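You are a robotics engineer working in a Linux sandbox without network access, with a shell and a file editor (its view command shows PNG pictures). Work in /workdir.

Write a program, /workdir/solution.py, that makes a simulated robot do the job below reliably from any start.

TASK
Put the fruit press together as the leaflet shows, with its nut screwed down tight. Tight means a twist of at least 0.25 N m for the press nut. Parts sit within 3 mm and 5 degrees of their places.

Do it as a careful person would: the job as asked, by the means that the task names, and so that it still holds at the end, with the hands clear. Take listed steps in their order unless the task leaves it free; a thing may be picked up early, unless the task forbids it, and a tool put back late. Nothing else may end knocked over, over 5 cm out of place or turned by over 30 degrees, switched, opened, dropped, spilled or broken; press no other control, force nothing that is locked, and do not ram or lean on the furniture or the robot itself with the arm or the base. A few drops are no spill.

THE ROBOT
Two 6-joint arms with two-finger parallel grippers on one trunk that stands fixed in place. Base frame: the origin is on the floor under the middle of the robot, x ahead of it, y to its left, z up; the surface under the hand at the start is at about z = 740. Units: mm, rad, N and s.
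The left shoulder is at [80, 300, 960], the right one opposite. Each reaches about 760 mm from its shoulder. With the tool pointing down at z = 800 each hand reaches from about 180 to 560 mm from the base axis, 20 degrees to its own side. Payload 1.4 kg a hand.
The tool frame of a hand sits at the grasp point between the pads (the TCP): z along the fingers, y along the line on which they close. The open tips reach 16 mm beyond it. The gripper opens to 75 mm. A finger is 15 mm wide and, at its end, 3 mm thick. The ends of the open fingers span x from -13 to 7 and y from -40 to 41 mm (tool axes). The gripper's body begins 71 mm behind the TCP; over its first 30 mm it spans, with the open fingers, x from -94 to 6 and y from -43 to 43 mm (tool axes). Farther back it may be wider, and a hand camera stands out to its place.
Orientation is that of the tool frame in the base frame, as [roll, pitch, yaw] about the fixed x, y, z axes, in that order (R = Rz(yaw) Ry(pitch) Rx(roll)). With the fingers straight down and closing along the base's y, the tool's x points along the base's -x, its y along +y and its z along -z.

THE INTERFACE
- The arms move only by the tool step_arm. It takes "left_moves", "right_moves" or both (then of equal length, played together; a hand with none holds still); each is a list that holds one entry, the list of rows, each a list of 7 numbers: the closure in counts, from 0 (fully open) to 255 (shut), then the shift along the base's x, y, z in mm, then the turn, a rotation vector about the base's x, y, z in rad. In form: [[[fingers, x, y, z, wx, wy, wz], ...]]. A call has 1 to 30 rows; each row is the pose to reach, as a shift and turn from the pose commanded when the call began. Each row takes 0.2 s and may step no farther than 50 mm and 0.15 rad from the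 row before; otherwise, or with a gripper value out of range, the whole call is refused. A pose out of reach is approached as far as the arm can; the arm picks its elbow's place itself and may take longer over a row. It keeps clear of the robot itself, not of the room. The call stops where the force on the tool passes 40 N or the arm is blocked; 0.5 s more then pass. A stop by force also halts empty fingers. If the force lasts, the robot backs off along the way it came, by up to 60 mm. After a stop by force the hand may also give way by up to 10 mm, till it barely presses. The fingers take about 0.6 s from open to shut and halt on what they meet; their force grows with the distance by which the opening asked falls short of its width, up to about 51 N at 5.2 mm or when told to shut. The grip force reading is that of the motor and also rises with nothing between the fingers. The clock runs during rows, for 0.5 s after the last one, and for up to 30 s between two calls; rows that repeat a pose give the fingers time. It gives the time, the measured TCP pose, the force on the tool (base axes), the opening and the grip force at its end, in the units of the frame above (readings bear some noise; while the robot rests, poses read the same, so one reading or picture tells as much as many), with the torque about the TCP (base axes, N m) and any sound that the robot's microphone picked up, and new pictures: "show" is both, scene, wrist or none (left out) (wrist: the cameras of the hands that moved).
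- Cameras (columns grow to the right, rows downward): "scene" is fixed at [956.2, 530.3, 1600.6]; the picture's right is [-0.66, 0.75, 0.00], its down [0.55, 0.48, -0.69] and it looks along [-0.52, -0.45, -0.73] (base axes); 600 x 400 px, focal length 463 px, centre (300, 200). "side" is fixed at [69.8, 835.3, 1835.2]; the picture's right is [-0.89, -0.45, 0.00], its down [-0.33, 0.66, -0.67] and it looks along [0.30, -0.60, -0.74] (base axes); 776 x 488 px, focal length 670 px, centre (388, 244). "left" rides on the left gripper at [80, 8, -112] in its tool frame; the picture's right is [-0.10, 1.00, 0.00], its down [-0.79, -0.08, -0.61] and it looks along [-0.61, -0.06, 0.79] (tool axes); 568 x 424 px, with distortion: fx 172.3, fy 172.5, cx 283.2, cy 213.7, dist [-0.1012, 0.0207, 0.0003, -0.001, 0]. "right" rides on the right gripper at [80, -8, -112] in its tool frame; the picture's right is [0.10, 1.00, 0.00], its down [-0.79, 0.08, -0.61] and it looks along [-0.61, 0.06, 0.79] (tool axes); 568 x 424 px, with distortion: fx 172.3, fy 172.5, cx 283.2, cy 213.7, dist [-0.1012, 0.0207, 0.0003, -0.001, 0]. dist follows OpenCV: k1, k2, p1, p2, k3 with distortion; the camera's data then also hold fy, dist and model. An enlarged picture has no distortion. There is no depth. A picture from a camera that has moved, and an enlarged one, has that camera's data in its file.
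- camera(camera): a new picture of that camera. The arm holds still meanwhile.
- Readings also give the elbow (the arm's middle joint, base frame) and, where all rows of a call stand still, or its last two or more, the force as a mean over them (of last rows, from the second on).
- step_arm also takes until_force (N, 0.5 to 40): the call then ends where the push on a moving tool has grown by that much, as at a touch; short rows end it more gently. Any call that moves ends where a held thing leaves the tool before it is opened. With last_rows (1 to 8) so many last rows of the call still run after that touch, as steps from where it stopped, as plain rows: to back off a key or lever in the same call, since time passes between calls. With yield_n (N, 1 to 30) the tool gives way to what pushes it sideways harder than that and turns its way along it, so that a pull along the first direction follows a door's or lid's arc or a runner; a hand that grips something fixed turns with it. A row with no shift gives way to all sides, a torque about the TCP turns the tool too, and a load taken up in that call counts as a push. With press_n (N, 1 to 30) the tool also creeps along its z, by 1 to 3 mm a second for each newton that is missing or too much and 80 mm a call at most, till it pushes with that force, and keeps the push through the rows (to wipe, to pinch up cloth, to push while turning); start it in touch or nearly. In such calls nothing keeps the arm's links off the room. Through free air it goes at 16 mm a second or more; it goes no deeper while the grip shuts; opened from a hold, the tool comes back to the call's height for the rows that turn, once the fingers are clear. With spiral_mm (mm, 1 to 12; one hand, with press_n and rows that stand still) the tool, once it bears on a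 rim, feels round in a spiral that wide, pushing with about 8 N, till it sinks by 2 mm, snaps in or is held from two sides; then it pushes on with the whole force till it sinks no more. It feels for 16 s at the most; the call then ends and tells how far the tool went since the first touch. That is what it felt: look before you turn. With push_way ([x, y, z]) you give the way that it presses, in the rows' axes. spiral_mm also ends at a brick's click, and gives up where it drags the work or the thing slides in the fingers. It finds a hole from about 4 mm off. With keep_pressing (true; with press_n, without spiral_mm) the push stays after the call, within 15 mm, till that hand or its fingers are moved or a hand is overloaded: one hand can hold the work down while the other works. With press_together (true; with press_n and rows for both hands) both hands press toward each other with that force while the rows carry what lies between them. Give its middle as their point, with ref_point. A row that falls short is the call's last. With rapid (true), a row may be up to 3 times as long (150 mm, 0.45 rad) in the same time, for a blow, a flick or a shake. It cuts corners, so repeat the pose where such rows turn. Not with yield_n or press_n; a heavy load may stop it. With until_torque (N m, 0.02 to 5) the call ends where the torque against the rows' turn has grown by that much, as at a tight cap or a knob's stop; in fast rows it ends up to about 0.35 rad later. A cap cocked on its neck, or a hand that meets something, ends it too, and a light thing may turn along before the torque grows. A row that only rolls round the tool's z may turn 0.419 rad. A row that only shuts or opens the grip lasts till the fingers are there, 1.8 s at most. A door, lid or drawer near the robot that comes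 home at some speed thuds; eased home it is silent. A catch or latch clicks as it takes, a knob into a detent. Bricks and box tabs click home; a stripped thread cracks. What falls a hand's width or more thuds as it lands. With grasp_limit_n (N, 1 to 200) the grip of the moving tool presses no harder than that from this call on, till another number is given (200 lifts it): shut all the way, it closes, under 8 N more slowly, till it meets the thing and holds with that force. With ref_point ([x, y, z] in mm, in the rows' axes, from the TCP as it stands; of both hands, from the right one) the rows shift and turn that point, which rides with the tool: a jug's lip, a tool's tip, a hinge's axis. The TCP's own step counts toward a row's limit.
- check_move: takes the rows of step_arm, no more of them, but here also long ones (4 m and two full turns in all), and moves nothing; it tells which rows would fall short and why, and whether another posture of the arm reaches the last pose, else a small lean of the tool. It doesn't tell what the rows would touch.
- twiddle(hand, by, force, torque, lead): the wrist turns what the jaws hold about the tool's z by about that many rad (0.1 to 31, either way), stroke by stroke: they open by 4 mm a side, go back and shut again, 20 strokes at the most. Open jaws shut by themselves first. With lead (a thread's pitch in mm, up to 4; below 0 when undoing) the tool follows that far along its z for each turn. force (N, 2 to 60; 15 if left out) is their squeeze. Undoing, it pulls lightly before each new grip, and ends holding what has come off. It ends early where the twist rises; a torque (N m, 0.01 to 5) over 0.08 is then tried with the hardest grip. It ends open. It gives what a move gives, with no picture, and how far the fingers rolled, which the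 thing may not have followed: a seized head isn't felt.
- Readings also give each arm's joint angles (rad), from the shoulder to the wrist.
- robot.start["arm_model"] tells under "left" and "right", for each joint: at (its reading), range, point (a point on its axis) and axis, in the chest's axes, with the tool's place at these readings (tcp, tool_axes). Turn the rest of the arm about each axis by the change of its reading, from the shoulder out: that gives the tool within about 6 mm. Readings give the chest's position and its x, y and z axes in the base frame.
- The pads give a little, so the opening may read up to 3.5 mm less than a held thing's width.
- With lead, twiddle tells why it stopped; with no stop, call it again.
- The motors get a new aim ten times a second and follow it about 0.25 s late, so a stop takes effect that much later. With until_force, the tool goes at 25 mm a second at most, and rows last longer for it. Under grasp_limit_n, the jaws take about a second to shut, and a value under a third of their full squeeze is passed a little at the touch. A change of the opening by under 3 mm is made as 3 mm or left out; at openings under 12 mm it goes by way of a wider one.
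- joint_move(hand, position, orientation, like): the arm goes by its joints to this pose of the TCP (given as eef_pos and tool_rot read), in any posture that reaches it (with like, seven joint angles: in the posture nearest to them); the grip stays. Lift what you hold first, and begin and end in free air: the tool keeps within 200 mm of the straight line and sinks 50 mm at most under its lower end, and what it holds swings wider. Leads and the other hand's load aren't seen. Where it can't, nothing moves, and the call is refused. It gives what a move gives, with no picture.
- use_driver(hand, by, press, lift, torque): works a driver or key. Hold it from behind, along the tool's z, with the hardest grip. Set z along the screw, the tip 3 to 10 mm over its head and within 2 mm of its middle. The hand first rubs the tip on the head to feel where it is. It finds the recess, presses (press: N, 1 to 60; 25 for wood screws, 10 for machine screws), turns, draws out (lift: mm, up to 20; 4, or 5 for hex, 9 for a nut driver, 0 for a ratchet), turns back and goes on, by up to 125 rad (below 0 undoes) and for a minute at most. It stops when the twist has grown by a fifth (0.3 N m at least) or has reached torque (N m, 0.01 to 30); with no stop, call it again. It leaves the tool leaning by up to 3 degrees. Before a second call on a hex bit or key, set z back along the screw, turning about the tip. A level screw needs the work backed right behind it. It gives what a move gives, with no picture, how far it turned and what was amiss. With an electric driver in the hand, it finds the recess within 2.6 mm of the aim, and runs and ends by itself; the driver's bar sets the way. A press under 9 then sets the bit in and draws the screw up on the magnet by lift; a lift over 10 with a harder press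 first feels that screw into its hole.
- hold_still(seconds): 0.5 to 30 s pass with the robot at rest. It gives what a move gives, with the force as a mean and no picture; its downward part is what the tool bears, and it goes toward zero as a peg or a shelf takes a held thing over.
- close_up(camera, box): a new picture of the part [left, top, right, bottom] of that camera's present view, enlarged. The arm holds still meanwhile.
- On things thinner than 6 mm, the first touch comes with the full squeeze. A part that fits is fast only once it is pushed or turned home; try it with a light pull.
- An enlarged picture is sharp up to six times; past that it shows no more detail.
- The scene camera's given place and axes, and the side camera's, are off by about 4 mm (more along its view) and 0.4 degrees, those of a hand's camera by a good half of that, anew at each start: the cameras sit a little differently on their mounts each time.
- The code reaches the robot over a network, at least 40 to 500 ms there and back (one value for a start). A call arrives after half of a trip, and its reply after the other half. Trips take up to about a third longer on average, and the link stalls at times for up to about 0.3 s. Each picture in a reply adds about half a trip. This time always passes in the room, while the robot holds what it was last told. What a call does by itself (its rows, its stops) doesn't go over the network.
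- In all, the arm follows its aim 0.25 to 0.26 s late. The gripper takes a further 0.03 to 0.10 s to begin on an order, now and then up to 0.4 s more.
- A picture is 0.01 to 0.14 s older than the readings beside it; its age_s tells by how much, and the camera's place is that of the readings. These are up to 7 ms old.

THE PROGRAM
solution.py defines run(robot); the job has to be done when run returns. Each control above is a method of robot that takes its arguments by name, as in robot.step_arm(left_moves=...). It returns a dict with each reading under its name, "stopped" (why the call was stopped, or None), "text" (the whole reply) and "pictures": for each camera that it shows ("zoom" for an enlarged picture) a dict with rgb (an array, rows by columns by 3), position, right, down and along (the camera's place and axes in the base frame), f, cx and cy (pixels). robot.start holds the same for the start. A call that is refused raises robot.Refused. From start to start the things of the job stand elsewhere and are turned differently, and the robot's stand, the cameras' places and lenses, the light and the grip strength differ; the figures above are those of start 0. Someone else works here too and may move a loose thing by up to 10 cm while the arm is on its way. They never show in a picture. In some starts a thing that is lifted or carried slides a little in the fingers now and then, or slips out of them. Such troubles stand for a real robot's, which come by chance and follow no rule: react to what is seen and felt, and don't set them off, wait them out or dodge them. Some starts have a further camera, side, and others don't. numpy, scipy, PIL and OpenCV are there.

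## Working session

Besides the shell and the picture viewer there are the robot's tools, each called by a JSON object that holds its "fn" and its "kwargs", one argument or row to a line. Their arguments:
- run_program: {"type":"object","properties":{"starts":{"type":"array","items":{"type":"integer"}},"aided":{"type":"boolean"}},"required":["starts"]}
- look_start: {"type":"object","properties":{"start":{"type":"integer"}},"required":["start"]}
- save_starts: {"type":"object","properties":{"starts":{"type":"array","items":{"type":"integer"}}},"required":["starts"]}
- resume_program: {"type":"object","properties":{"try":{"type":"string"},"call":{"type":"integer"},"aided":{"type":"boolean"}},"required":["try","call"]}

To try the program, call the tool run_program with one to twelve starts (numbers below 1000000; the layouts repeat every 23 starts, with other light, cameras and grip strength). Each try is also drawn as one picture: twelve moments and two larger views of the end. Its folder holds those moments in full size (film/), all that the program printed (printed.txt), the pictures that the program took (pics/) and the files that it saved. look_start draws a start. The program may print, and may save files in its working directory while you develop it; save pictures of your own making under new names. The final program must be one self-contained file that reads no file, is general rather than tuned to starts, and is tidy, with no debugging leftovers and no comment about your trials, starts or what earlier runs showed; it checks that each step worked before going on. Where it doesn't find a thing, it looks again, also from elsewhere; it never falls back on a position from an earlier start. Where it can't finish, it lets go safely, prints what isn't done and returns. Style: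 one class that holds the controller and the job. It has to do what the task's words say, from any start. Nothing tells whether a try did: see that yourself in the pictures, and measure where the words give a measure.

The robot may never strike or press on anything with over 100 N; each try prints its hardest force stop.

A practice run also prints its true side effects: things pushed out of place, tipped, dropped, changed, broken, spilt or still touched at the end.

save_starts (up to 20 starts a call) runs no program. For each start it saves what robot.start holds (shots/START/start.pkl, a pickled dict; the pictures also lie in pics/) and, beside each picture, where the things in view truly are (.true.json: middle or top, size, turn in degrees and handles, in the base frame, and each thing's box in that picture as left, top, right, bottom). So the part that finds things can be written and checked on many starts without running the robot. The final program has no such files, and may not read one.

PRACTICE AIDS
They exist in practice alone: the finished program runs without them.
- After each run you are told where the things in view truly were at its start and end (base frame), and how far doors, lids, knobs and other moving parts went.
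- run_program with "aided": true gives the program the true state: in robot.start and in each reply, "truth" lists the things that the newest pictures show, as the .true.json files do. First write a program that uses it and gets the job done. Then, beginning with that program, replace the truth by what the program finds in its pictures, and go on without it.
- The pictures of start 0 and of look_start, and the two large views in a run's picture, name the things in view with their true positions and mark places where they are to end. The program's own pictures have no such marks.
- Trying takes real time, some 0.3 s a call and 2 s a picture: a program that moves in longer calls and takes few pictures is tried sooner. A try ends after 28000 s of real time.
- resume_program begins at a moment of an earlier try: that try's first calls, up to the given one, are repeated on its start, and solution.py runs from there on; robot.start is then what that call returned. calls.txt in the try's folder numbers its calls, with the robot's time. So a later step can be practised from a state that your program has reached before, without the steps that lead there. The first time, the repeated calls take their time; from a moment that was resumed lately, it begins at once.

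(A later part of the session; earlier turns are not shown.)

```bash
cd /workdir; cat src/f_job.py | sed -n 420,501p; cat src/e_job.py
```

```text
    def tighten(self, nut):
        """Cranks the nut down till it has twice stood the full twist."""
        hand, lean = self.choose_crank(nut)
        self.travel(hand, self.crank_poses(hand, nut, lean, np.pi / 2, 45))
        self.move_fingers(hand, 0)
        self.look_at_nut(hand, nut)
        proofs = 0
        for _ in range(24):
            proofs = proofs + 1 if self.crank(hand, nut, lean) else 0
            self.look_at_nut(hand, nut)
            if proofs >= 2 and nut.pose[2, 3] < BENCH_Z + NUT_SEAT + 3:
                return
        raise RuntimeError('the nut does not come tight')

    # ---- the job

    def prepare(self):
        for hand in SIDE:
            self.find_aim(hand)
            self.follow(hand, np.linspace(self.posture(hand), self.posture(hand) - [0, 0.25, 0, 0, 0, 0], 5)[1:])
            self.park(hand)
        self.find_base()
        for hand in SIDE:
            self.calibrate(hand)
            self.learn_fingers(hand)
        self.survey()

    def do_step(self, number):
        """Brings a part to its place in that step of the leaflet, and sees that it sits there."""
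        part, place = STEPS[number]
        loose = [thing for thing in self.things if thing.part is part and not thing.placed]
        troubles, troubled = 0, False
        for attempt in range(16):
            plan = None
            try:
                if troubled:
                    self.free_hand()
                troubled = False
                for thing in self.things:
                    if thing.lost:
                        self.hunt(thing, place)
                for thing in loose:
                    if self.sits(thing, place, min(2.2 + 0.2 * attempt, 3)):
                        if part is NUT:
                            self.tighten(thing)
                        thing.placed = True
                        return
                plan = self.choose(loose, [place for other, place in STEPS[number:] if other is part])
                self.take(plan)
                self.put(plan)
            except self.troubles as trouble:
                troubles, troubled = troubles + 1, True
                if troubles > 6:
                    raise
                print(f'{trouble}; trying again')
            if plan and (troubled or plan.final):
                plan.thing.failures += (plan,)
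        raise RuntimeError(f'the {part.name} does not stay in its place')

    def assemble(self):
        """Does the job as far as it can, tells what is left undone, and clears the hands away."""
        done = 0
        try:
            self.prepare()
            while done < len(STEPS):
                self.do_step(done)
                done += 1
            print('the press is put together and its nut is tight')
        except self.troubles as trouble:
            print(f'{trouble}. Not done: ' + ', '.join(dict.fromkeys(part.name for part, _ in STEPS[done:])))
        for _ in range(3):
            with suppress(*self.troubles):
                if done < len(STEPS):
                    self.free_hand()
                if self.working:
                    self.park(self.working)
                return


def run(robot):
    PressAssembler(robot).assemble()


# --------------------------------------------------------------------------------------------------------- job

HOVER, LIFT = 40.0, 30.0  # over a grip: where the hand looks from, and how far it lifts straight up
SET_DOWN = np.outer([25, 6], UP)  # the approach to a spot on the bench
TWIST = 750.0  # N mm, put on the nut: well over what counts as tight, as the joints' friction takes its share
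GOOD = 2.6  # the merit of a grip that needs no better
FOUND, SURE = 0.42, 0.58  # the least support of a fit that is believed: where a thing is expected, and elsewhere


Thing = make_dataclass('Thing', ['part', 'pose', ('placed', bool, False), ('lost', bool, False),
                                 ('moved', bool, False), ('failures', tuple, ())], eq=False)


class PressAssembler:
    """Drives the arms and cameras, and puts the press together. A step that fails raises RuntimeError."""

    def __init__(self, robot):
        self.robot, self.troubles = robot, (RuntimeError, robot.Refused)
        self.errors = np.r_[np.zeros(9), ARM_TYPICAL, ARM_TYPICAL]
        self.cov = np.diag(np.r_[30, 30, 0.1, [4] * 3, [0.005] * 3, ARM_SPREAD, ARM_SPREAD] ** 2)
        self.arms = {hand: SimpleNamespace(closure=0, bias=np.zeros(6), held=None, astray=True, axial=False)
                     for hand in SIDE}
        self.read(robot.start)
        self.lenses = {name: robot.start['pictures'][name] for name in ('scene', *SIDE)}
        self.mounts = {name: new_view(lens).camera for name, lens in self.lenses.items()}
        for hand, arm in self.arms.items():
            arm.aim = arm.read
            self.mounts[hand] = inv(arm.read) @ self.mounts[hand]
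        self.things, self.base, self.bench, self.working = [], None, None, None

    # ---- state

    def read(self, reply):
        for hand, arm in self.arms.items():
            arm.read = pose(reply[hand + '_eef_pos'], Rotation.from_euler('xyz', reply[hand + '_tool_rot']).as_matrix())
            arm.joints, arm.opening = inverse(hand, arm.read), reply[hand + '_opening']
            arm.force = np.array(reply[hand + '_ft_force'])

    def load(self, hand):
        held = self.arms[hand].held
        return held.part.mass if held else 0.0

    def posture(self, hand, errors=None):
        """The true joint angles."""
        arm, errors = self.arms[hand], self.errors if errors is None else errors
        return true_joints(hand, arm.joints, inverse(hand, arm.aim), self.load(hand), errors[ARM[hand]])

    def tool(self, hand, errors=None):
        """Where the tool truly is."""
        errors = self.errors if errors is None else errors
        return forward(hand, self.posture(hand, errors), errors[ARM[hand]])

    def tool_for(self, hand, q):
        return forward(hand, q, self.errors[ARM[hand]])

    def posture_for(self, hand, T):
        return inverse(hand, np.asarray(T), self.errors[ARM[hand]])

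    def room(self, hand, q):
        return room(q - self.errors[ARM[hand]][OFFSETS])

    def spare(self, hand, tools):
        """How far tool poses stay within the joints' ranges."""
        return self.room(hand, self.posture_for(hand, tools))

    def add(self, part, T):
        self.things.append(Thing(part, T))
        return self.things[-1]

    def move_held(self):
        for hand, arm in self.arms.items():
            if arm.held:
                arm.held.pose = self.tool(hand) @ arm.hold

    def shapes(self, *but):
        return [(thing.part.shape, thing.pose) for thing in self.things if thing not in but and not thing.lost]

    def obstacles(self, *but):
        things = [(thing.part.solid, thing.pose) for thing in self.things if thing not in but]
        shift = np.mean([self.errors[ARM[hand]][MOUNT] for hand in SIDE], 0)
        return things + [(TRUNK, pose(shift + BENCH_Z * UP))]

    def in_press(self, thing):
        skin = apply(inv(self.base.pose) @ thing.pose, thing.part.skin)
        return np.hypot(*skin.mean(0)[:2]) < 125 and skin[:, 2].min() > 30

    def slots(self, part):
        """Each place for a part in the stands: the stand, the pose, and the thing that is in it, if any."""
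        for kind_of_stand, content, places in STANDS:
            for stand, place in product(self.things, places if content is part else ()):
                if stand.part is kind_of_stand:
                    T = stand.pose @ place
                    inside = [thing for thing in self.things if thing.part is part and not thing.lost
                              and np.linalg.norm(apart(part, thing.pose, T) * [1, 1, 2, 60, 60, 30]) < 15]
                    yield stand, T, (inside or [None])[0]

    def contents(self, stand):
        """What a stand holds: each thing, and its place in the stand."""
        return {thing: inv(stand.pose) @ likeness(part, T, thing.pose)
                for _, part, _ in STANDS for other, T, thing in self.slots(part) if thing and other is stand}

    def with_contents(self, thing):
        """The kind of a thing; of a stand, with what it holds."""
        contents = self.contents(thing)
        return loaded(thing.part, next(iter(contents)).part, contents.values()) if contents else thing.part

    def relocate(self, thing, T):
        for content, place in self.contents(thing).items():
            content.pose = T @ (inv(thing.pose) @ content.pose if content.moved else place)
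        thing.pose, thing.lost = T, False

    # ---- moving

    def play(self, hand, aims, **options):
        """Sends the arm through the aims. Gives the reason why it was stopped, if it was."""
        arm, before, stopped = self.arms[hand], self.arms[hand].read, None
        aims = [T for a, b in zip([arm.aim] + aims, aims) for T in between(a, b, 48, 0.145)]
        for first in range(0, len(aims), 30):
            rows = [[arm.closure, *offset(T, arm.aim).tolist()] for T in aims[first:first + 30]]
            reply = self.robot.step_arm(**{hand + '_moves': [rows]}, **options)
            self.read(reply)
            stopped = reply['stopped'] or ('out of reach' if 'out of reach' in reply['text'] else None)
            arm.aim = arm.read if stopped else aims[first:first + 30][-1]
            if stopped:
                arm.astray = True
                break
        rest = np.arange(len(self.errors))[ARM[hand]][REST]
        kept = np.exp(-np.linalg.norm(arm.read[:3, 3] - before[:3, 3]) / 100)
        self.errors[rest] *= kept
        self.cov[rest] *= kept
        self.cov[:, rest] *= kept
        self.cov[rest, rest] += (1 - kept ** 2) * ARM_SPREAD[REST] ** 2
        self.move_held()
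        return stopped

    def follow(self, hand, postures, push=(0, 0, 0), free=True):
        """Leads the tool through true postures, one a row, making up for the arm's errors, its lag and its load.
        push: a force to be put on what the tool meets. free: the way is clear, so a miss tells of a bias."""
        arm, errors, load = self.arms[hand], self.errors[ARM[hand]], self.load(hand)
        last, travel, aims = self.posture(hand), 0, []
        for q in postures:
            last, travel, reading = q, 0.6 * travel + q - last, q - errors[OFFSETS]
            reading += q - true_joints(hand, reading, reading, load, errors)
            point = apply(forward(hand, q), apply(arm.hold, arm.held.part.middle) if arm.held else PAD)
            give = joint_torques(hand, q, point, push - load * GRAVITY) / STIFFNESS
            aim = reading + LAG * travel / (np.abs(travel) + LAG_ONSET) + give + arm.bias
            aims.append(forward(hand, within_range(aim)))
        stopped = self.play(hand, aims)
        if arm.held and arm.opening < max(arm.width - 2.5, arm.width / 2):
            thing, arm.held = arm.held, None
            thing.pose, thing.lost = shifted(thing.pose, (BENCH_Z - thing.pose[2, 3]) * UP), True
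            raise RuntimeError(f'the {thing.part.name} slipped out of the fingers')
        if stopped and (free or 'blocked' not in stopped):
            raise RuntimeError(f'the {hand} arm was stopped: {stopped}')
        if free:
            arm.bias = (arm.bias + 0.3 * (postures[-1] - self.posture(hand)).clip(-0.02, 0.02)).clip(-0.04, 0.04)

    def glide(self, hand, T, pace=10.0, **options):
        """Moves the tool straight to a pose, by pace mm a row."""
        self.follow(hand, self.posture_for(hand, between(self.tool(hand), T, pace, 0.05)), **options)

    def servo(self, hand, T, point, tolerance):
        """Glides to a pose again and again, till a point in the tool's frame has got there. Tells whether it came near."""
        arm, bias = self.arms[hand], self.arms[hand].bias
        for _ in range(6):
            miss = np.linalg.norm((apply(self.tool(hand), point) - apply(T, point)) * [1, 1, 0.6])
            if miss < tolerance:
                break
            self.glide(hand, T)
        if miss > tolerance + 3:
            arm.bias = bias
        return miss <= tolerance + 3

    def set_fingers(self, hand, opening):
        """Notes the opening for the rows to come."""
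        self.arms[hand].closure = int(np.clip(round(255 * (1 - opening / 75)), 0, 255))

    def move_fingers(self, hand, opening):
        self.set_fingers(hand, opening)
        self.play(hand, [self.arms[hand].aim] * 2)

    def hazard(self, hand, ways):
        """For straight ways in joint space (ways x steps x 6): their cost, and the clearance at each step."""
        arm = self.arms[hand]
        balls = gripper_balls(round(max(arm.opening, 75 * (1 - arm.closure / 255))))
        if arm.held:
            balls = np.vstack([balls, level(apply(arm.hold, arm.held.part.skin), 0.5)])
        tools = self.tool_for(hand, ways)
        centres = placed_balls(tools.reshape(-1, 4, 4), balls)
        clear = clearance(centres, balls[:, 3], self.obstacles(arm.held)).reshape(ways.shape[:2])
        cost = 1 + np.maximum(22 - clear, 0) ** 2 / 25 + 150 * np.maximum(2 - clear, 0)
        if self.base:
            zone = clearance(centres, balls[:, 3], [(LEAFLET_ZONE, self.base.pose)]).reshape(ways.shape[:2])
            cost += np.maximum(10 - zone, 0) / 4
        return cost.mean(1) * np.linalg.norm((ways[:, -1] - ways[:, 0]) * LEVERS, axis=1), clear

    def exits(self, hand, q):
        """The cheapest ways out of a posture into the open: (cost, posture) pairs."""
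        sideways = [r * about(2, yaw)[:, 0] for r in (45, 100) for yaw in np.arange(8) * np.pi / 4]
        shifts = np.array([side + up * UP for side in [np.zeros(3)] + sideways for up in (0, 45)])
        ends = self.posture_for(hand, shifted(self.tool_for(hand, q), shifts))
        ends = np.vstack([ends - [0, back, 0, 0, 0, 0] for back in (0, 0.1, 0.2, 0.35)])[1:]
        ends = ends[self.room(hand, ends) > 0.02]
        costs, clear = self.hazard(hand, np.linspace(q, ends, 9, axis=1))
        best = np.argsort(costs + 25 * (30 - clear[:, -1]))[:6]
        high = np.argsort(costs - 3 * forward(hand, ends)[:, 2, 3])[:4]
        return [(0.0, q)] + [(costs[i], ends[i]) for i in {*best, *high}]

    def route(self, hand, goal):
        """Postures, one a row, that lead to the goal well clear of everything, and slowly where it is tight."""
        start = self.posture(hand)

        def line(a, b):
            return np.linspace(a, b, int(np.linalg.norm((b - a) * LEVERS) / 12) + 2)

        options = []
        for (out, a), (back, b) in product(self.exits(hand, start), self.exits(hand, goal)):
            for middle in ([], [(a + b) / 2 - [0, 0.25, -0.1, 0, 0, 0]], [(a + b) / 2 - [0, 0.5, -0.4, 0, 0, 0]]):
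                corners = np.array([a, *middle, b])
                if not middle or self.room(hand, middle[0]) > 0:
                    options.append((out + back + np.linalg.norm(np.diff(corners, axis=0) * LEVERS, axis=1).sum(),
                                    out + back, corners))
        least, best = np.inf, None
        for bound, cost, corners in sorted(options, key=lambda option: option[0])[:150]:
            if bound > 0.9 * least:
                break
            cost += sum(self.hazard(hand, line(a, b)[None])[0][0] for a, b in zip(corners, corners[1:]))
            if cost < least:
                least, best = cost, [start, *corners, goal]
        way = np.vstack([line(a, b) for a, b in zip(best, best[1:])])
        steps = np.linalg.norm(np.diff(way, axis=0) * LEVERS, axis=1)
        gone = np.r_[0, np.cumsum(steps)]
        pace = np.minimum(1.6 * self.hazard(hand, way[None])[1][0], 12 + 0.5 * np.minimum(gone, gone[-1] - gone)).clip(8, 42)
        rows = np.r_[0, np.cumsum(steps / pace[1:])]
        return np.column_stack([np.interp(np.linspace(0, rows[-1], int(rows[-1]) + 2)[1:], rows, q) for q in way.T])

    def travel(self, hand, T):
        """Takes the tool to a pose, after parking the other arm."""
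        if self.working not in (None, hand):
            self.park(self.working)
        self.working = hand
        self.find_aim(hand)
        self.follow(hand, self.route(hand, self.posture_for(hand, T)))

    def find_aim(self, hand):
        """Sets the commanded pose anew where it isn't known, as at the start and after a stop."""
        arm = self.arms[hand]
        for _ in range(3):
            if arm.astray:
                T = forward(hand, (arm.joints - [0, 0.02, 0, 0, 0, 0]).clip(JOINT_LOW + 0.03, JOINT_HIGH - 0.03))
                angles = Rotation.from_matrix(T[:3, :3]).as_euler('xyz')
                with suppress(self.robot.Refused):
                    reply = self.robot.joint_move(hand=hand, position=T[:3, 3].tolist(), orientation=angles.tolist())
                    self.read(reply)
                    arm.astray, arm.bias = bool(reply['stopped']), np.zeros(6)
                    arm.aim = arm.read if arm.astray else T

    def park(self, hand):
        """Folds an arm away to its side, where it hides the least from the scene camera."""
        eye = self.mounts['scene'][:3, 3]
        rays = unit(self.work_area(60) - eye)
        postures = [np.array([SIDE[hand] * turn, -0.05, 1.65, 1.4, 0, 0]) for turn in (0.9, 1.3, 1.7, 2.1)]
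        hidden = [np.isfinite(cast(arm_shape(hand, q), eye, rays)[0]).mean() + 0.02 * abs(q[0]) for q in postures]
        self.find_aim(hand)
        self.follow(hand, self.route(hand, postures[np.argmin(hidden)]))
        self.working = None

    # ---- seeing

    def camera_pose(self, camera, errors):
        if camera == 'scene':
            return twist(self.mounts[camera], errors[SCENE])
        seat = errors[ARM[camera]][SEAT]
        return self.tool(camera, errors) @ self.mounts[camera] @ pose(seat[:3], rot(seat[3:]))

    def look(self, camera, points):
        """An enlarged view of the points."""
        lens, T = self.lenses[camera], self.camera_pose(camera, self.errors)
        size, P = np.array(lens['rgb'].shape[1::-1]), apply(inv(T), points)
        slant = P[:, :2] / np.maximum(P[:, 2], 0.5 * np.linalg.norm(P[:, :2], axis=1))[:, None]
        k1, k2 = lens.get('dist', (0, 0))[:2]
        off_axis = (slant ** 2).sum(1, keepdims=True)
        uv = ([lens['cx'], lens['cy']] + lens['f'] * slant * (1 + k1 * off_axis + k2 * off_axis ** 2)).clip(0, size)
        half = size / 2 * np.clip(((np.ptp(uv, axis=0) + 10) / size).max(), 1 / 6, 0.9)
        middle = ((uv.min(0) + uv.max(0)) / 2).clip(half, size - half)
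        box = np.r_[middle - half, middle + half].tolist()
        view = new_view(self.robot.close_up(camera=camera, box=box)['pictures']['zoom'])
        view.name, view.camera = camera, T
        for hand, arm in self.arms.items():
            view.screens.append((gripper_shape(round(arm.opening)), self.tool(hand)))
            if hand != camera:
                view.screens.append((arm_shape(hand, self.posture(hand)), np.eye(4)))
        return view

    def press_pose(self, errors):
        return standing(errors[0], errors[1], BENCH_Z, errors[2])

    def learn(self, view, shape, place, others):
        """Fits a landmark, whose pose place() gives, and corrects the errors by it, as a Kalman filter does."""
        taken = np.r_[PRESS, ARM.get(view.name, SCENE)]

        def seen(errors):
            return view.camera @ inv(self.camera_pose(view.name, errors)) @ place(errors)

        def slopes(errors):
            here, J = seen(errors), np.zeros((6, len(errors)))
            for i in taken:
                J[:, i] = offset(seen(errors + 1e-5 * (np.arange(len(errors)) == i)), here) / 1e-5
            return here, J, J @ self.cov @ J.T + doubt(0.15, 0.15, 0.0005, 0.0005)

        here, J, spread = slopes(self.errors)
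        found = fit([view], shape, here, spread, others)
        if found.support < FOUND or found.count < 30:
            return False
        errors = self.errors
        for again in (False, True, True):
            if again:
                here, J, spread = slopes(errors)
            errors = self.errors + self.cov @ J.T @ np.linalg.solve(spread, offset(found.pose, here) + J @ (errors - self.errors))
        gain = J @ self.cov
        self.cov = self.cov - gain.T @ found.information @ np.linalg.solve(np.eye(6) + spread @ found.information, gain)
        self.cov = (self.cov + self.cov.T) / 2
        change = self.press_pose(errors) @ inv(self.press_pose(self.errors))
        self.errors = errors
        for thing in self.things:
            thing.pose = change @ thing.pose
        self.move_held()
        view.camera = self.camera_pose(view.name, errors)
        return True

    def look_at_press(self, hand, points):
        """Views of the points from the hand and from the scene camera, each set right by the base in it."""
        base = apply(self.base.pose, BASE.skin)
        near = base[np.linalg.norm((base - points.mean(0))[:, :2], axis=1) < 85]
        views = []
        for camera, landmark in (('scene', base), (hand, near)):
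            views.append(self.look(camera, np.vstack([points, landmark])))
            self.learn(views[-1], BASE.shape, self.press_pose, self.shapes(self.base))
        for view in views:
            view.camera = self.camera_pose(view.name, self.errors)
        return views

    def work_area(self, step):
        """Places on the bench where things may be: around the press, or before the robot till that is found."""
        if self.base:
            return apply(self.base.pose, level(np.mgrid[-230:290:step, -480:480:step].reshape(2, -1).T, 0))
        return level(np.mgrid[300:720:step, -500:600:step].reshape(2, -1).T, BENCH_Z)

    def viewpoint(self, hand, target, distance, slant, swing):
        """A tool pose whose camera sees the target from about so far, so much off the vertical, and so far round."""
        bearing = bearing_of(hand, target)
        wishes = np.array(list(product(distance * np.array([1, 1.15, 1.3, 1.6, 2]), np.arange(0.2, 1.2, 0.1),
                                       swing * np.array([1, 0.7, 0.4, 0]))))
        far, slants, swings = wishes.T
        eyes = target - far[:, None] * tool_turn(bearing + swings, slants)[:, :, 2]
        R = tool_turn(bearing + swings, slants - 0.15)
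        tools = pose(eyes - R @ self.mounts[hand][:3, 3], R)
        balls = gripper_balls(75)
        fine = (self.spare(hand, tools) > 0.12) & (tools[:, 2, 3] > BENCH_Z + 165)
        fine &= clearance(placed_balls(tools, balls), balls[:, 3], self.obstacles()) > 25
        if not fine.any():
            raise RuntimeError(f'the {hand} hand finds no place to look from')
        misfit = np.abs((wishes - [distance, slant, swing]) / [150, 0.4, 0.6]).sum(1)
        return tools[np.argmin(np.where(fine, misfit, np.inf))]

    def nearest_hand(self, points):
        return min(SIDE, key=lambda hand: np.linalg.norm(points.mean(0) - SHOULDER[hand]))

    def find(self, part, sights, count=1):
        """Up to count poses at which a part stands on the bench. sights: pairs of views and places that they show."""
        fits = []
        for views, places in sights:
            places = places[clearance(places[:, None] + 6 * UP, np.zeros(1), self.obstacles()) > 3]
            for T in search(views, part, part.rests[0], places, 3 + 3 * count):
                each = [fit([view], part.shape, T, doubt(5, 2, 0.008, 0.1), self.shapes(), False) for view in views]
                counts = np.array([found.count for found in each])
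                best = max(each, key=lambda found: found.support * np.sqrt(found.count))
                support = np.array([found.support for found in each]) @ counts / (counts.sum() + 10)
                fits.append(((support + best.support) / 2, standing(*best.pose[:2, 3], BENCH_Z, yaw_of(best.pose))))
        poses = []
        for support, T in sorted(fits, key=lambda item: -item[0]):
            free = unhindered(part, T, self.obstacles() + [(part.solid, S) for S in poses])
            if support > SURE and free and all(np.linalg.norm(offset(T, S)[:3]) > 20 for S in poses):
                poses.append(T)
        return poses[:count]

    def view_from_above(self, hand, points, slant, swing):
        self.set_fingers(hand, 75)
        self.travel(hand, self.viewpoint(hand, points.mean(0), 250 + 0.3 * np.ptp(points, axis=0).max(), slant, swing))
        return self.look(hand, points)

    def find_base(self):
        for camera in ('scene', 'left', 'right'):
            area = self.work_area(8)
            view = self.look(camera, area) if camera == 'scene' else self.view_from_above(camera, area, 0.6, 0)
            for T in self.find(BASE, [([view], area)]):
                view = self.look(camera, apply(T, 1.3 * BASE.skin))
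                found = max((fit([view], BASE.shape, S, doubt(4, 4, 0.02, 0.05), []) for S in T @ turned(30)),
                            key=lambda found: found.support)
                self.errors[PRESS] = *found.pose[:2, 3], yaw_of(found.pose)
                if self.learn(view, BASE.shape, self.press_pose, []):
                    self.base = self.add(BASE, self.press_pose(self.errors))
                    return
        raise RuntimeError('the base is not to be found')

    def calibrate(self, hand):
        """Learns an arm's errors from views of the base from several sides, and of its own fingers."""
        self.set_fingers(hand, 40)
        learnt = 0
        for distance, slant, swing in ((330, 0.6, 0), (300, 0.5, 0.7), (280, 0.8, -0.7), (300, 0.4, -0.3), (350, 0.8, 0.3)):
            self.travel(hand, self.viewpoint(hand, apply(self.base.pose, 60 * UP), distance, slant, swing))
            view = self.look(hand, apply(self.base.pose, (1.1 if learnt else 1.4) * BASE.skin))
            learnt += self.learn(view, BASE.shape, self.press_pose, self.shapes(self.base))
            if learnt == 3:
                return
        raise RuntimeError(f'the {hand} camera does not make out the base')

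    def learn_fingers(self, hand):
        fingers = gripper_shape(round(self.arms[hand].opening))
        view = self.look(hand, apply(self.tool(hand), fingers.marks[:, 0]))
        view.screens = []
        self.learn(view, fingers, lambda errors: self.tool(hand, errors), self.shapes())
```

```bash
cd /workdir; cat src/c_parts.py
```

```text
# ----------------------------------------------------------------------------------------------------- gripper

PAD, TIP = np.array([-2.0, 0, 9]), np.array([0.0, 0, 15])  # in the tool frame
FINGERTIP = np.array([(-6, 0, 16), (6.5, 0, 16)])

# A finger's sections in the tool frame: z, back x, front x, inner y and outer y (from the pad's face).
FINGER = np.array([(16, -7.4, 5.8, 0.4, 2.2), (10, -9.6, 6.5, 0, 3.4), (-2, -20.5, 5.4, 0.2, 5.9),
                   (-20, -36.1, 7.8, 1.3, 8.8), (-42, -57.6, 6.6, 3.0, 19.5), (-60, -94, 7, 3, 25)])


@cache
def gripper_shape(opening):
    rings = [level(rect(back, front, opening / 2 + inner, opening / 2 + outer), z) for z, back, front, inner, outer in FINGER]
    finger = join([loft([rings[i + 1], rings[i]], RUBBER, 2.0) for i in range(len(rings) - 1)])
    finger = join([plain(finger), only_marks(finger, (np.abs(finger.marks[:, 1, 2]) > 0.1) & (finger.marks[:, 0, 2] > -30))])
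    return join([finger, mirrored(finger), plain(box(-94, 8, -64, 64, -88, -57, RUBBER))])


@cache
def gripper_balls(opening):
    """Balls (x, y, z, radius) that fill the gripper and its camera."""
    balls = []
    for z in (14.7, 11.5, 8, 4, 0, -4, -8.5, -13, -18, -24, -31, -39, -49):
        radius = np.interp(-z, [-16, 9, 25, 36, 46], [2.4, 7, 13, 18, 25]) / 2
        back = np.interp(-z, [-16, 4, 20, 34, 41, 49], [-6, -20, -35, -50, -60, -90])
        xs = np.linspace(7 - radius, back + 1.3 * radius, int((7 - back) / max(3.5, 1.3 * radius)) + 1)
        balls += [(x, side * (opening / 2 + radius), z, radius) for x in xs for side in (1, -1)]
    balls += [(x, y, -73, 14) for x in (-83, -63, -44, -24, -4) for y in (-33, -11, 11, 33)]
    balls += [(-44, 0, -100, 32), (-44, 0, -130, 32), (-44, 0, -170, 42), (-82, 0, -97, 17), (86, 0, -118, 20)]
    return np.array(balls + [(x, 0, -121, 9) for x in range(-10, 70, 14)])


def placed_balls(tools, balls):
    return balls[:, :3] @ tools[:, :3, :3].transpose(0, 2, 1) + tools[:, None, :3, 3]


def clearance(centres, radii, obstacles, far=30.0, bench=1.0):
    """For each set of balls (sets x balls x 3), its least distance to the (solid, pose) pairs and to the bench, where
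    the distance to the bench counts that many times."""
    x, y, z = np.moveaxis(centres, -1, 0).copy()
    least, reach = (bench * (z - BENCH_Z - radii)).min(1, initial=far), radii + far
    west, east, south, north, under = x - reach, x + reach, y - reach, y + reach, z - reach
    for solid, T in obstacles:
        corners = apply(T, np.vstack(solid.corners))
        low, high = corners.min(0), corners.max(0)
        near = (under < high[2]) & (east > low[0]) & (west < high[0]) & (north > low[1]) & (south < high[1])
        sets, balls = np.nonzero(near)
        if len(sets):
            np.minimum.at(least, sets, gaps(solid, apply(inv(T), centres[sets, balls])) - radii[balls])
    return least


def fits_around(solid, T, opening):
    """Whether the open gripper at that pose keeps off a solid, with some play between its fingers."""
    balls = gripper_balls(opening - 6)
    return (gaps(solid, apply(T, balls[:, :3])) - balls[:, 3]).min() > -0.8


def unhindered(part, T, obstacles):
    """Whether a part could be at that pose without running into the obstacles."""
    points = apply(T, np.vstack([part.skin, part.core]))
    return clearance(points[None], np.zeros(len(points)), obstacles, bench=0.6)[0] > -4


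def over(tools, height, axial=False):
    """Tool poses drawn back by that height: upward, though not along the closing line, or else along the fingers."""
    closing = tools[..., :3, 1]
    way = np.where(np.expand_dims(axial, -1), -tools[..., :3, 2], UP - closing * closing[..., 2:])
    return shifted(tools, height * unit(way))


def arm_shape(hand, q):
    """Rough solids for an arm's links, as they hide things from the scene camera."""
    T, points, axes = chain(hand, q)
    ends = [*points[1:5], apply(T, [-44, 0, -88])]
    links = []
    for a, b, across in zip(ends, ends[1:], [*axes[1:4], T[:3, 1]]):
        along = unit(b - a)
        link = plain(box(-42, 42, -42, 42, -30, np.linalg.norm(b - a) + 10, RUBBER, step=np.inf))
        links.append(moved(link, pose(a, np.column_stack([np.cross(across, along), across, along]))))
    return join(links)


# ------------------------------------------------------------------------------------------------------- parts
# A part's origin lies under its middle, on what it stands on. The base's x points away from its spout.

FLOOR, WALL_TOP, SPINDLE_TOP = 45.0, 65.6, 165.4
PLATE_TOP = FLOOR + 22
BLOCK_TOP = PLATE_TOP + 66
STAVE_TOP = FLOOR + 100
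NUT_SEAT = BLOCK_TOP + 16
BAR_HEIGHT, CRANK_RADIUS = 29.6, 48.0  # on the nut
RACK_SLOTS = 42.0 * np.arange(-2, 3)
GAP_TO_TAKE, GAP_TO_LEAVE = 14.0, 8.0  # how much wider than a part the fingers open


def drum(radius, z0, z1, look=BENCH):
    return plain(lathe([(0, z0), (radius, z0), (radius, z1), (0, z1)], look))


def base_shape():
    wall = lathe([(95.2, FLOOR), (98.5, 41.2), (100.5, 41.2), (102.33, 65), (98.1, 65)], RED, (-2.977, 2.977), 4)
    outer = (wall.marks[:, 0, 2] > 60) | (np.hypot(*wall.marks[:, 0, :2].T) > 100)
    pocket = join([box(57.87, 61.91, -11, 11, FLOOR, WALL_TOP, RED), box(72.42, 77.56, -11, 11, FLOOR, WALL_TOP, RED)])
    divider = loft([level([(65.6, -3.5), (74.05, -6.1), (74.05, 6.1), (65.6, 3.5)], z) for z in (FLOOR, 65.8)], RED)
    foot = box(95, 126.1, -13.6, 13.6, 0, 6.4, RED)
    half = join([box(-135.3, -98, 15.73, 19.44, FLOOR, 65, RED), box(-112.95, -109.05, 11, 15.73, FLOOR, 64, RED),
                 box(-121.8, -117.85, 11, 15.73, FLOOR, 64, RED), box(-2, 2, 8.9, 58, FLOOR, 53, RED)])
    return join([plain(wall), only_marks(wall, outer), drum(100, 41.2, FLOOR, RED), half, mirrored(half),
                 box(-135.3, -95, -19.3, 19.3, 41.2, FLOOR, RED),
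                 around(join([moved(pocket, standing(yaw=np.pi / 10)), divider]), 10),
                 around(join([plain(foot), only_marks(foot, foot.marks[:, 0, 0] > 110)]), 3), drum(8.16, FLOOR, 99.6, RED),
                 lathe([(0, 99.6), (8.16, 99.6), (8.16, 163), (4.4, SPINDLE_TOP), (0, SPINDLE_TOP)], STEEL)])


def plate_shape():
    angles = np.arccos(3 / 56) * np.linspace(-1, 1, 31)
    arc = list(56.1 * np.column_stack([np.cos(angles), np.sin(angles)]))

    def slab(outline, step=np.inf):
        return loft([level(outline, 0), level(outline, 22)], OAK, step)

    side = join([slab([(3, 10), (55, 10)] + arc[18::2]), box(5, 28, 39.1, 46.1, 22, 29.7, OAK, top=(2, 2))])
    return join([only_marks(slab(arc + [(3.1, 9.9), (9.8, 9.9), (9.8, -9.9), (3.1, -9.9)], 3.0)), side, mirrored(side),
                 slab([(9.8, -10), (55, -10), (56, 0), (55, 10), (9.8, 10)]), box(16, 49.8, -12.1, 12.1, 22, 42, OAK)])


def rack_shape():
    ends = zip([-101.8, *(RACK_SLOTS + 5.9)], [*(RACK_SLOTS - 5.9), 101.8])
    return join([box(-101.8, 101.8, -30, 30, 0, 7, PINE, step=4)] + [box(a, b, -30, 30, 7, 27.4, PINE) for a, b in ends])


def holder_shape():
    return join([box(-20.7, 20.7, -25, 25, 0, 7, PINE), around(box(2.9, 20.7, -25, 25, 7, 17.5, PINE), 2)])


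def hoop_shape():
    lip = lathe([(62.7, 20), (77.2, 20), (77.2, 22), (62.7, 22)], STEEL, step=5)
    shown = (lip.marks[:, 0, 2] > 21) | (np.hypot(*lip.marks[:, 0, :2].T) < 64)
    return join([plain(lip), only_marks(lip, shown), plain(lathe([(75.2, 0), (77.2, 0), (77.2, 20), (75.2, 20)], STEEL))])


def collar_shape():
    return join([lathe([(8.73, 0), (18.05, 0), (18.05, 16), (8.73, 16)], IRON),
                 lathe([(17, 0), (28.05, 0), (28.05, 8.9), (17, 8.9)], IRON)])


def nut_shape():
    bar = lathe([(0, 17), (6.1, 17), (6.1, 58.2), (3.8, 60.5), (0, 60.5)], STEEL)
    return join([lathe([(0, 0), (17, 0), (17, 36.5), (12.8, 40.7), (0, 40.7)], RED, step=2),
                 around(moved(bar, pose([0, 0, BAR_HEIGHT], about(1, np.pi / 2))), 2)])


def tool_turn(yaw, lean):
    """The tool pointing down, leaned forward about its closing line, then turned about the vertical."""
    return about(2, yaw) @ about(1, -np.asarray(lean)) @ DOWNWARD


def grips(closing, width, places, heights, cost=0.0, rest=np.eye(4), slant=0.0, axial=False):
    """Grips on a part that rests so: at that yaw of the closing line, with the pads over each of the places and the
    fingertips at each of the heights. With a slant, which reaches farther, the closing line slopes and the part swings
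    into line about its top edge as the fingers shut; if axial, they come along their length instead of straight down.
    Each grip is the tool's pose in the part's frame and its opening as it comes, the same as it holds, how little it
    is liked, and whether it is axial."""
    leans = np.radians(range(-50, 71, 5))
    for yaw, lean, xy, height in product((closing - np.pi / 2, closing + np.pi / 2), leans, places, heights):
        R = tool_turn(yaw, lean)
        pad = np.r_[xy, height - ((FINGERTIP - PAD) @ R.T)[:, 2].min()]
        come = inv(rest) @ pose(pad, rot(slant * about(2, closing)[:, 1]) @ R) @ pose(-PAD)
        hold = inv(rest) @ pose(pad + 18 * abs(slant) * UP, R) @ pose(-PAD)
        off_centre = np.linalg.norm(xy - np.mean(places, 0))
        yield (come, round(min(width + GAP_TO_TAKE + 55 * abs(slant), 75)), hold, width,
               cost + 0.8 * (lean - 0.2) ** 2 + 0.01 * off_centre + 0.04 * (height - heights[0]), axial)


def kind(name, shape, turns, solid=None, mass=0.0, ways=(), approach=(), **traits):
    """A kind of part. turns: how often in a full turn it looks alike. solid: what stands in the hand's way. ways: the
    grips on it. approach: the stops (aside along its x, height) on the way into its place, the last one just over its
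    guides. Further traits: fits, how often in a turn it fits its place; lying, the poses that it may fall over into;
    give, how far it may shift and swing in a sound grip; slides, whether its place leaves it play; drop, the height
    from which it is let go."""
    solid = solid or plain(shape)
    skin = np.vstack([shape.marks[:, 0]] + solid.corners)
    low, high = skin.min(0), skin.max(0)
    core = np.random.default_rng(0).uniform(low, high, (3000, 3))
    part = SimpleNamespace(**{'fits': turns, 'lying': [], 'give': (1.5, 0.022), 'slides': False, 'drop': 0, **traits},
                           name=name, shape=shape, turns=turns, solid=solid, mass=mass,
                           skin=skin[np.unique((skin / 9).round(), axis=0, return_index=True)[1]],
                           core=core[gaps(shape, core) < 0][:60], middle=(low + high) / 2,
                           size=np.linalg.norm(high - low) / 2, approach=np.array([(x, 0, z) for x, z in approach]))
    part.rests = [pose(-part.middle * [1, 1, 0])] + part.lying
    part.likes = turned(turns)
    if part.lying:
        part.likes = np.vstack([part.likes, part.likes @ pose(2 * part.middle, about(0, np.pi))])
    columns = zip(*(grip for way in ways for grip in way if fits_around(solid, *grip[:2])))
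    names = 'comes', 'spans', 'holds', 'widths', 'costs', 'axial'
    part.grips = SimpleNamespace(**dict(zip(names, map(np.array, columns))))
    return part


def loaded(stand, part, places, turns=1):
    """A stand with parts at those places in it, as one thing to look for."""
    pieces = [(stand, np.eye(4))] + [(part, T) for T in places]
    return kind(part.name, join([moved(piece.shape, T) for piece, T in pieces]), turns, stand.solid, pieces=pieces)


def tipped(axis, length, thickness):
    """The pose on the bench of a box of that length that has fallen over about that axis."""
    R = about(axis, np.pi / 2)
    return pose(thickness / 2 * UP - R @ (length / 2 * UP), R)


def along_x(*xs):
    return [(x, 0) for x in xs]


def along_y(*ys):
    return [(0, y) for y in ys]


BASE = kind('base', base_shape(), 1, join([
    around(loft([level([(55, -15), (101, -27), (101, 27), (55, 15)], z) for z in (40, 66)], RED), 12), drum(60, 40, 54),
    drum(8.3, 54, SPINDLE_TOP), box(-136, -95, -20, 20, 40, 65.5, RED),
    around(join([box(80, 105, -14, 14, 0, 40, RED), box(95, 127, -14, 14, 0, 12, RED)]), 3)]))
RACK = kind('rack', rack_shape(), 2, box(-102, 102, -30, 30, 0, 28, PINE))
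HOLDER = kind('holder', holder_shape(), 2, box(-21, 21, -25, 25, 0, 18, PINE))
STRAINER = kind('strainer', box(-1.6, 1.6, -14.9, 14.9, 0, 36, STEEL, step=2), 2, None, 0.02,
                [grips(0, 3, along_y(-4, 0, 4), [23.5]), grips(0, 3, along_y(-12, 12), [23.5], 0.6, axial=True),
                 grips(np.pi / 2, 30, along_x(12, 9, 0), [0.6], 0.3, tipped(1, 36, 3.2))],
                [(0, 34), (0, 23)], lying=[tipped(1, 36, 3.2)], give=(1.0, 0.015))
PLATE = kind('half plate', plate_shape(), 1, None, 0.08,
             [grips(np.pi / 2, 24, along_x(22, 27, 33, 38, 42), [25, 29, 32]),
              grips(0, 34, [(33, y) for y in (-8, -4, 0, 4, 8)], [25, 29], 0.3),
              grips(np.pi / 2, 7, list(product((11, 17), (-42.6, 42.6))), [22], 0.6)],
             [(12, 40), (0, 25)], slides=True)
BLOCK = kind('block', box(-12, 12, -40.1, 40.1, 0, 66, BEECH), 2, None, 0.09,
             [grips(0, 24, along_y(-34, -30, -23, -12, 0, 12, 23, 30, 34), [42, 48, 53]),
              *(grips(0, 24, along_y(-12, 0, 12), [34], 2.5 * abs(a), slant=a) for a in (-0.75, -0.6, 0.6, 0.75)),
              grips(0, 66, along_y(28, 15, 0), [3, 8], 0.6, tipped(1, 66, 24))],
             [(8, 34), (0.5, 12)], lying=[tipped(0, 66, 80.2), tipped(1, 66, 24)], slides=True)
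STAVE = kind('stave', box(-5.05, 5.05, -16.5, 16.5, 0, 100, OAK, top=(1.8, 2), foot=(1.8, 2)), 2, None, 0.025,
             [grips(0, 10, along_y(-6, -3, 0, 3, 6), [76, 80]), grips(np.pi / 2, 33, [(0, 0)], [78, 84], 0.3),
              grips(np.pi / 2, 33, along_x(40, 32, 16, 0), [1.5], 0.6, tipped(1, 100, 10.1)),
              grips(0, 10, along_y(16, 0), [16], 0.9, tipped(0, 100, 33))],
             [(0, 36), (0, 24)], lying=[tipped(1, 100, 10.1), tipped(0, 100, 33)], give=(0.7, 0.007))
HOOP = kind('hoop', hoop_shape(), 36, None, 0.2, [grips(0, 14.5, [(70, 0)], [10])], [(0, 34), (0, 23)],
            give=(1.5, 0.05), slides=True, drop=8)
COLLAR = kind('collar', collar_shape(), 24, join([drum(28, 0, 9), drum(18, 9, 16)]), 0.2,
              [grips(0, 36, [(0, 0)], [8.5])], [(0, 48), (0, 37)])
NUT = kind('nut', nut_shape(), 2, join([drum(17, 0, 41), box(-60.5, 60.5, -6, 6, 23.5, 35.7, STEEL)]), 0.29,
           [grips(np.pi / 2, 34, [(0, 0)], [14])], [(0, 19), (0, 9)], fits=24)

# Stands, with the places of what they hold at the start.
STANDS = [(RACK, STAVE, [standing(x, 0, 8) for x in RACK_SLOTS]), (HOLDER, STRAINER, [standing(z=8)])]
DECK = [(-130, -440), (163, -440), (170, -433), (170, 433), (163, 440), (-130, 440)]
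TRUNK = join([drum(60, 100, 900), loft([level(DECK, 48), level(DECK, 122)], BENCH, np.inf),
              *(moved(drum(63, 100, 330), pose(point * [1, 1, 0])) for point in SHOULDER.values())])
LEAFLET_ZONE = loft([level(rect(190, 500, -320, 230), 0), level(rect(350, 400, -320, 230), 250)], BENCH, np.inf)

# The leaflet's steps: each part and its place on the base.
STAVE_ANGLES = np.radians([18, -18, 54, -54, -90, 90, 126, -126, 162, -162])
STEPS = ([(STRAINER, standing(-115.4, 0, FLOOR))]
         + [(PLATE, standing(0, 0, FLOOR, yaw)) for yaw in (0, np.pi)]
         + [(BLOCK, standing(yaw=yaw) @ standing(25.5, 0, PLATE_TOP)) for yaw in (np.pi / 2, -np.pi / 2)]
         + [(STAVE, standing(yaw=yaw) @ standing(67.2, 0, FLOOR)) for yaw in STAVE_ANGLES]
         + [(HOOP, standing(z=STAVE_TOP - 19)), (COLLAR, standing(z=BLOCK_TOP)), (NUT, standing(z=SPINDLE_TOP - 5))])
```

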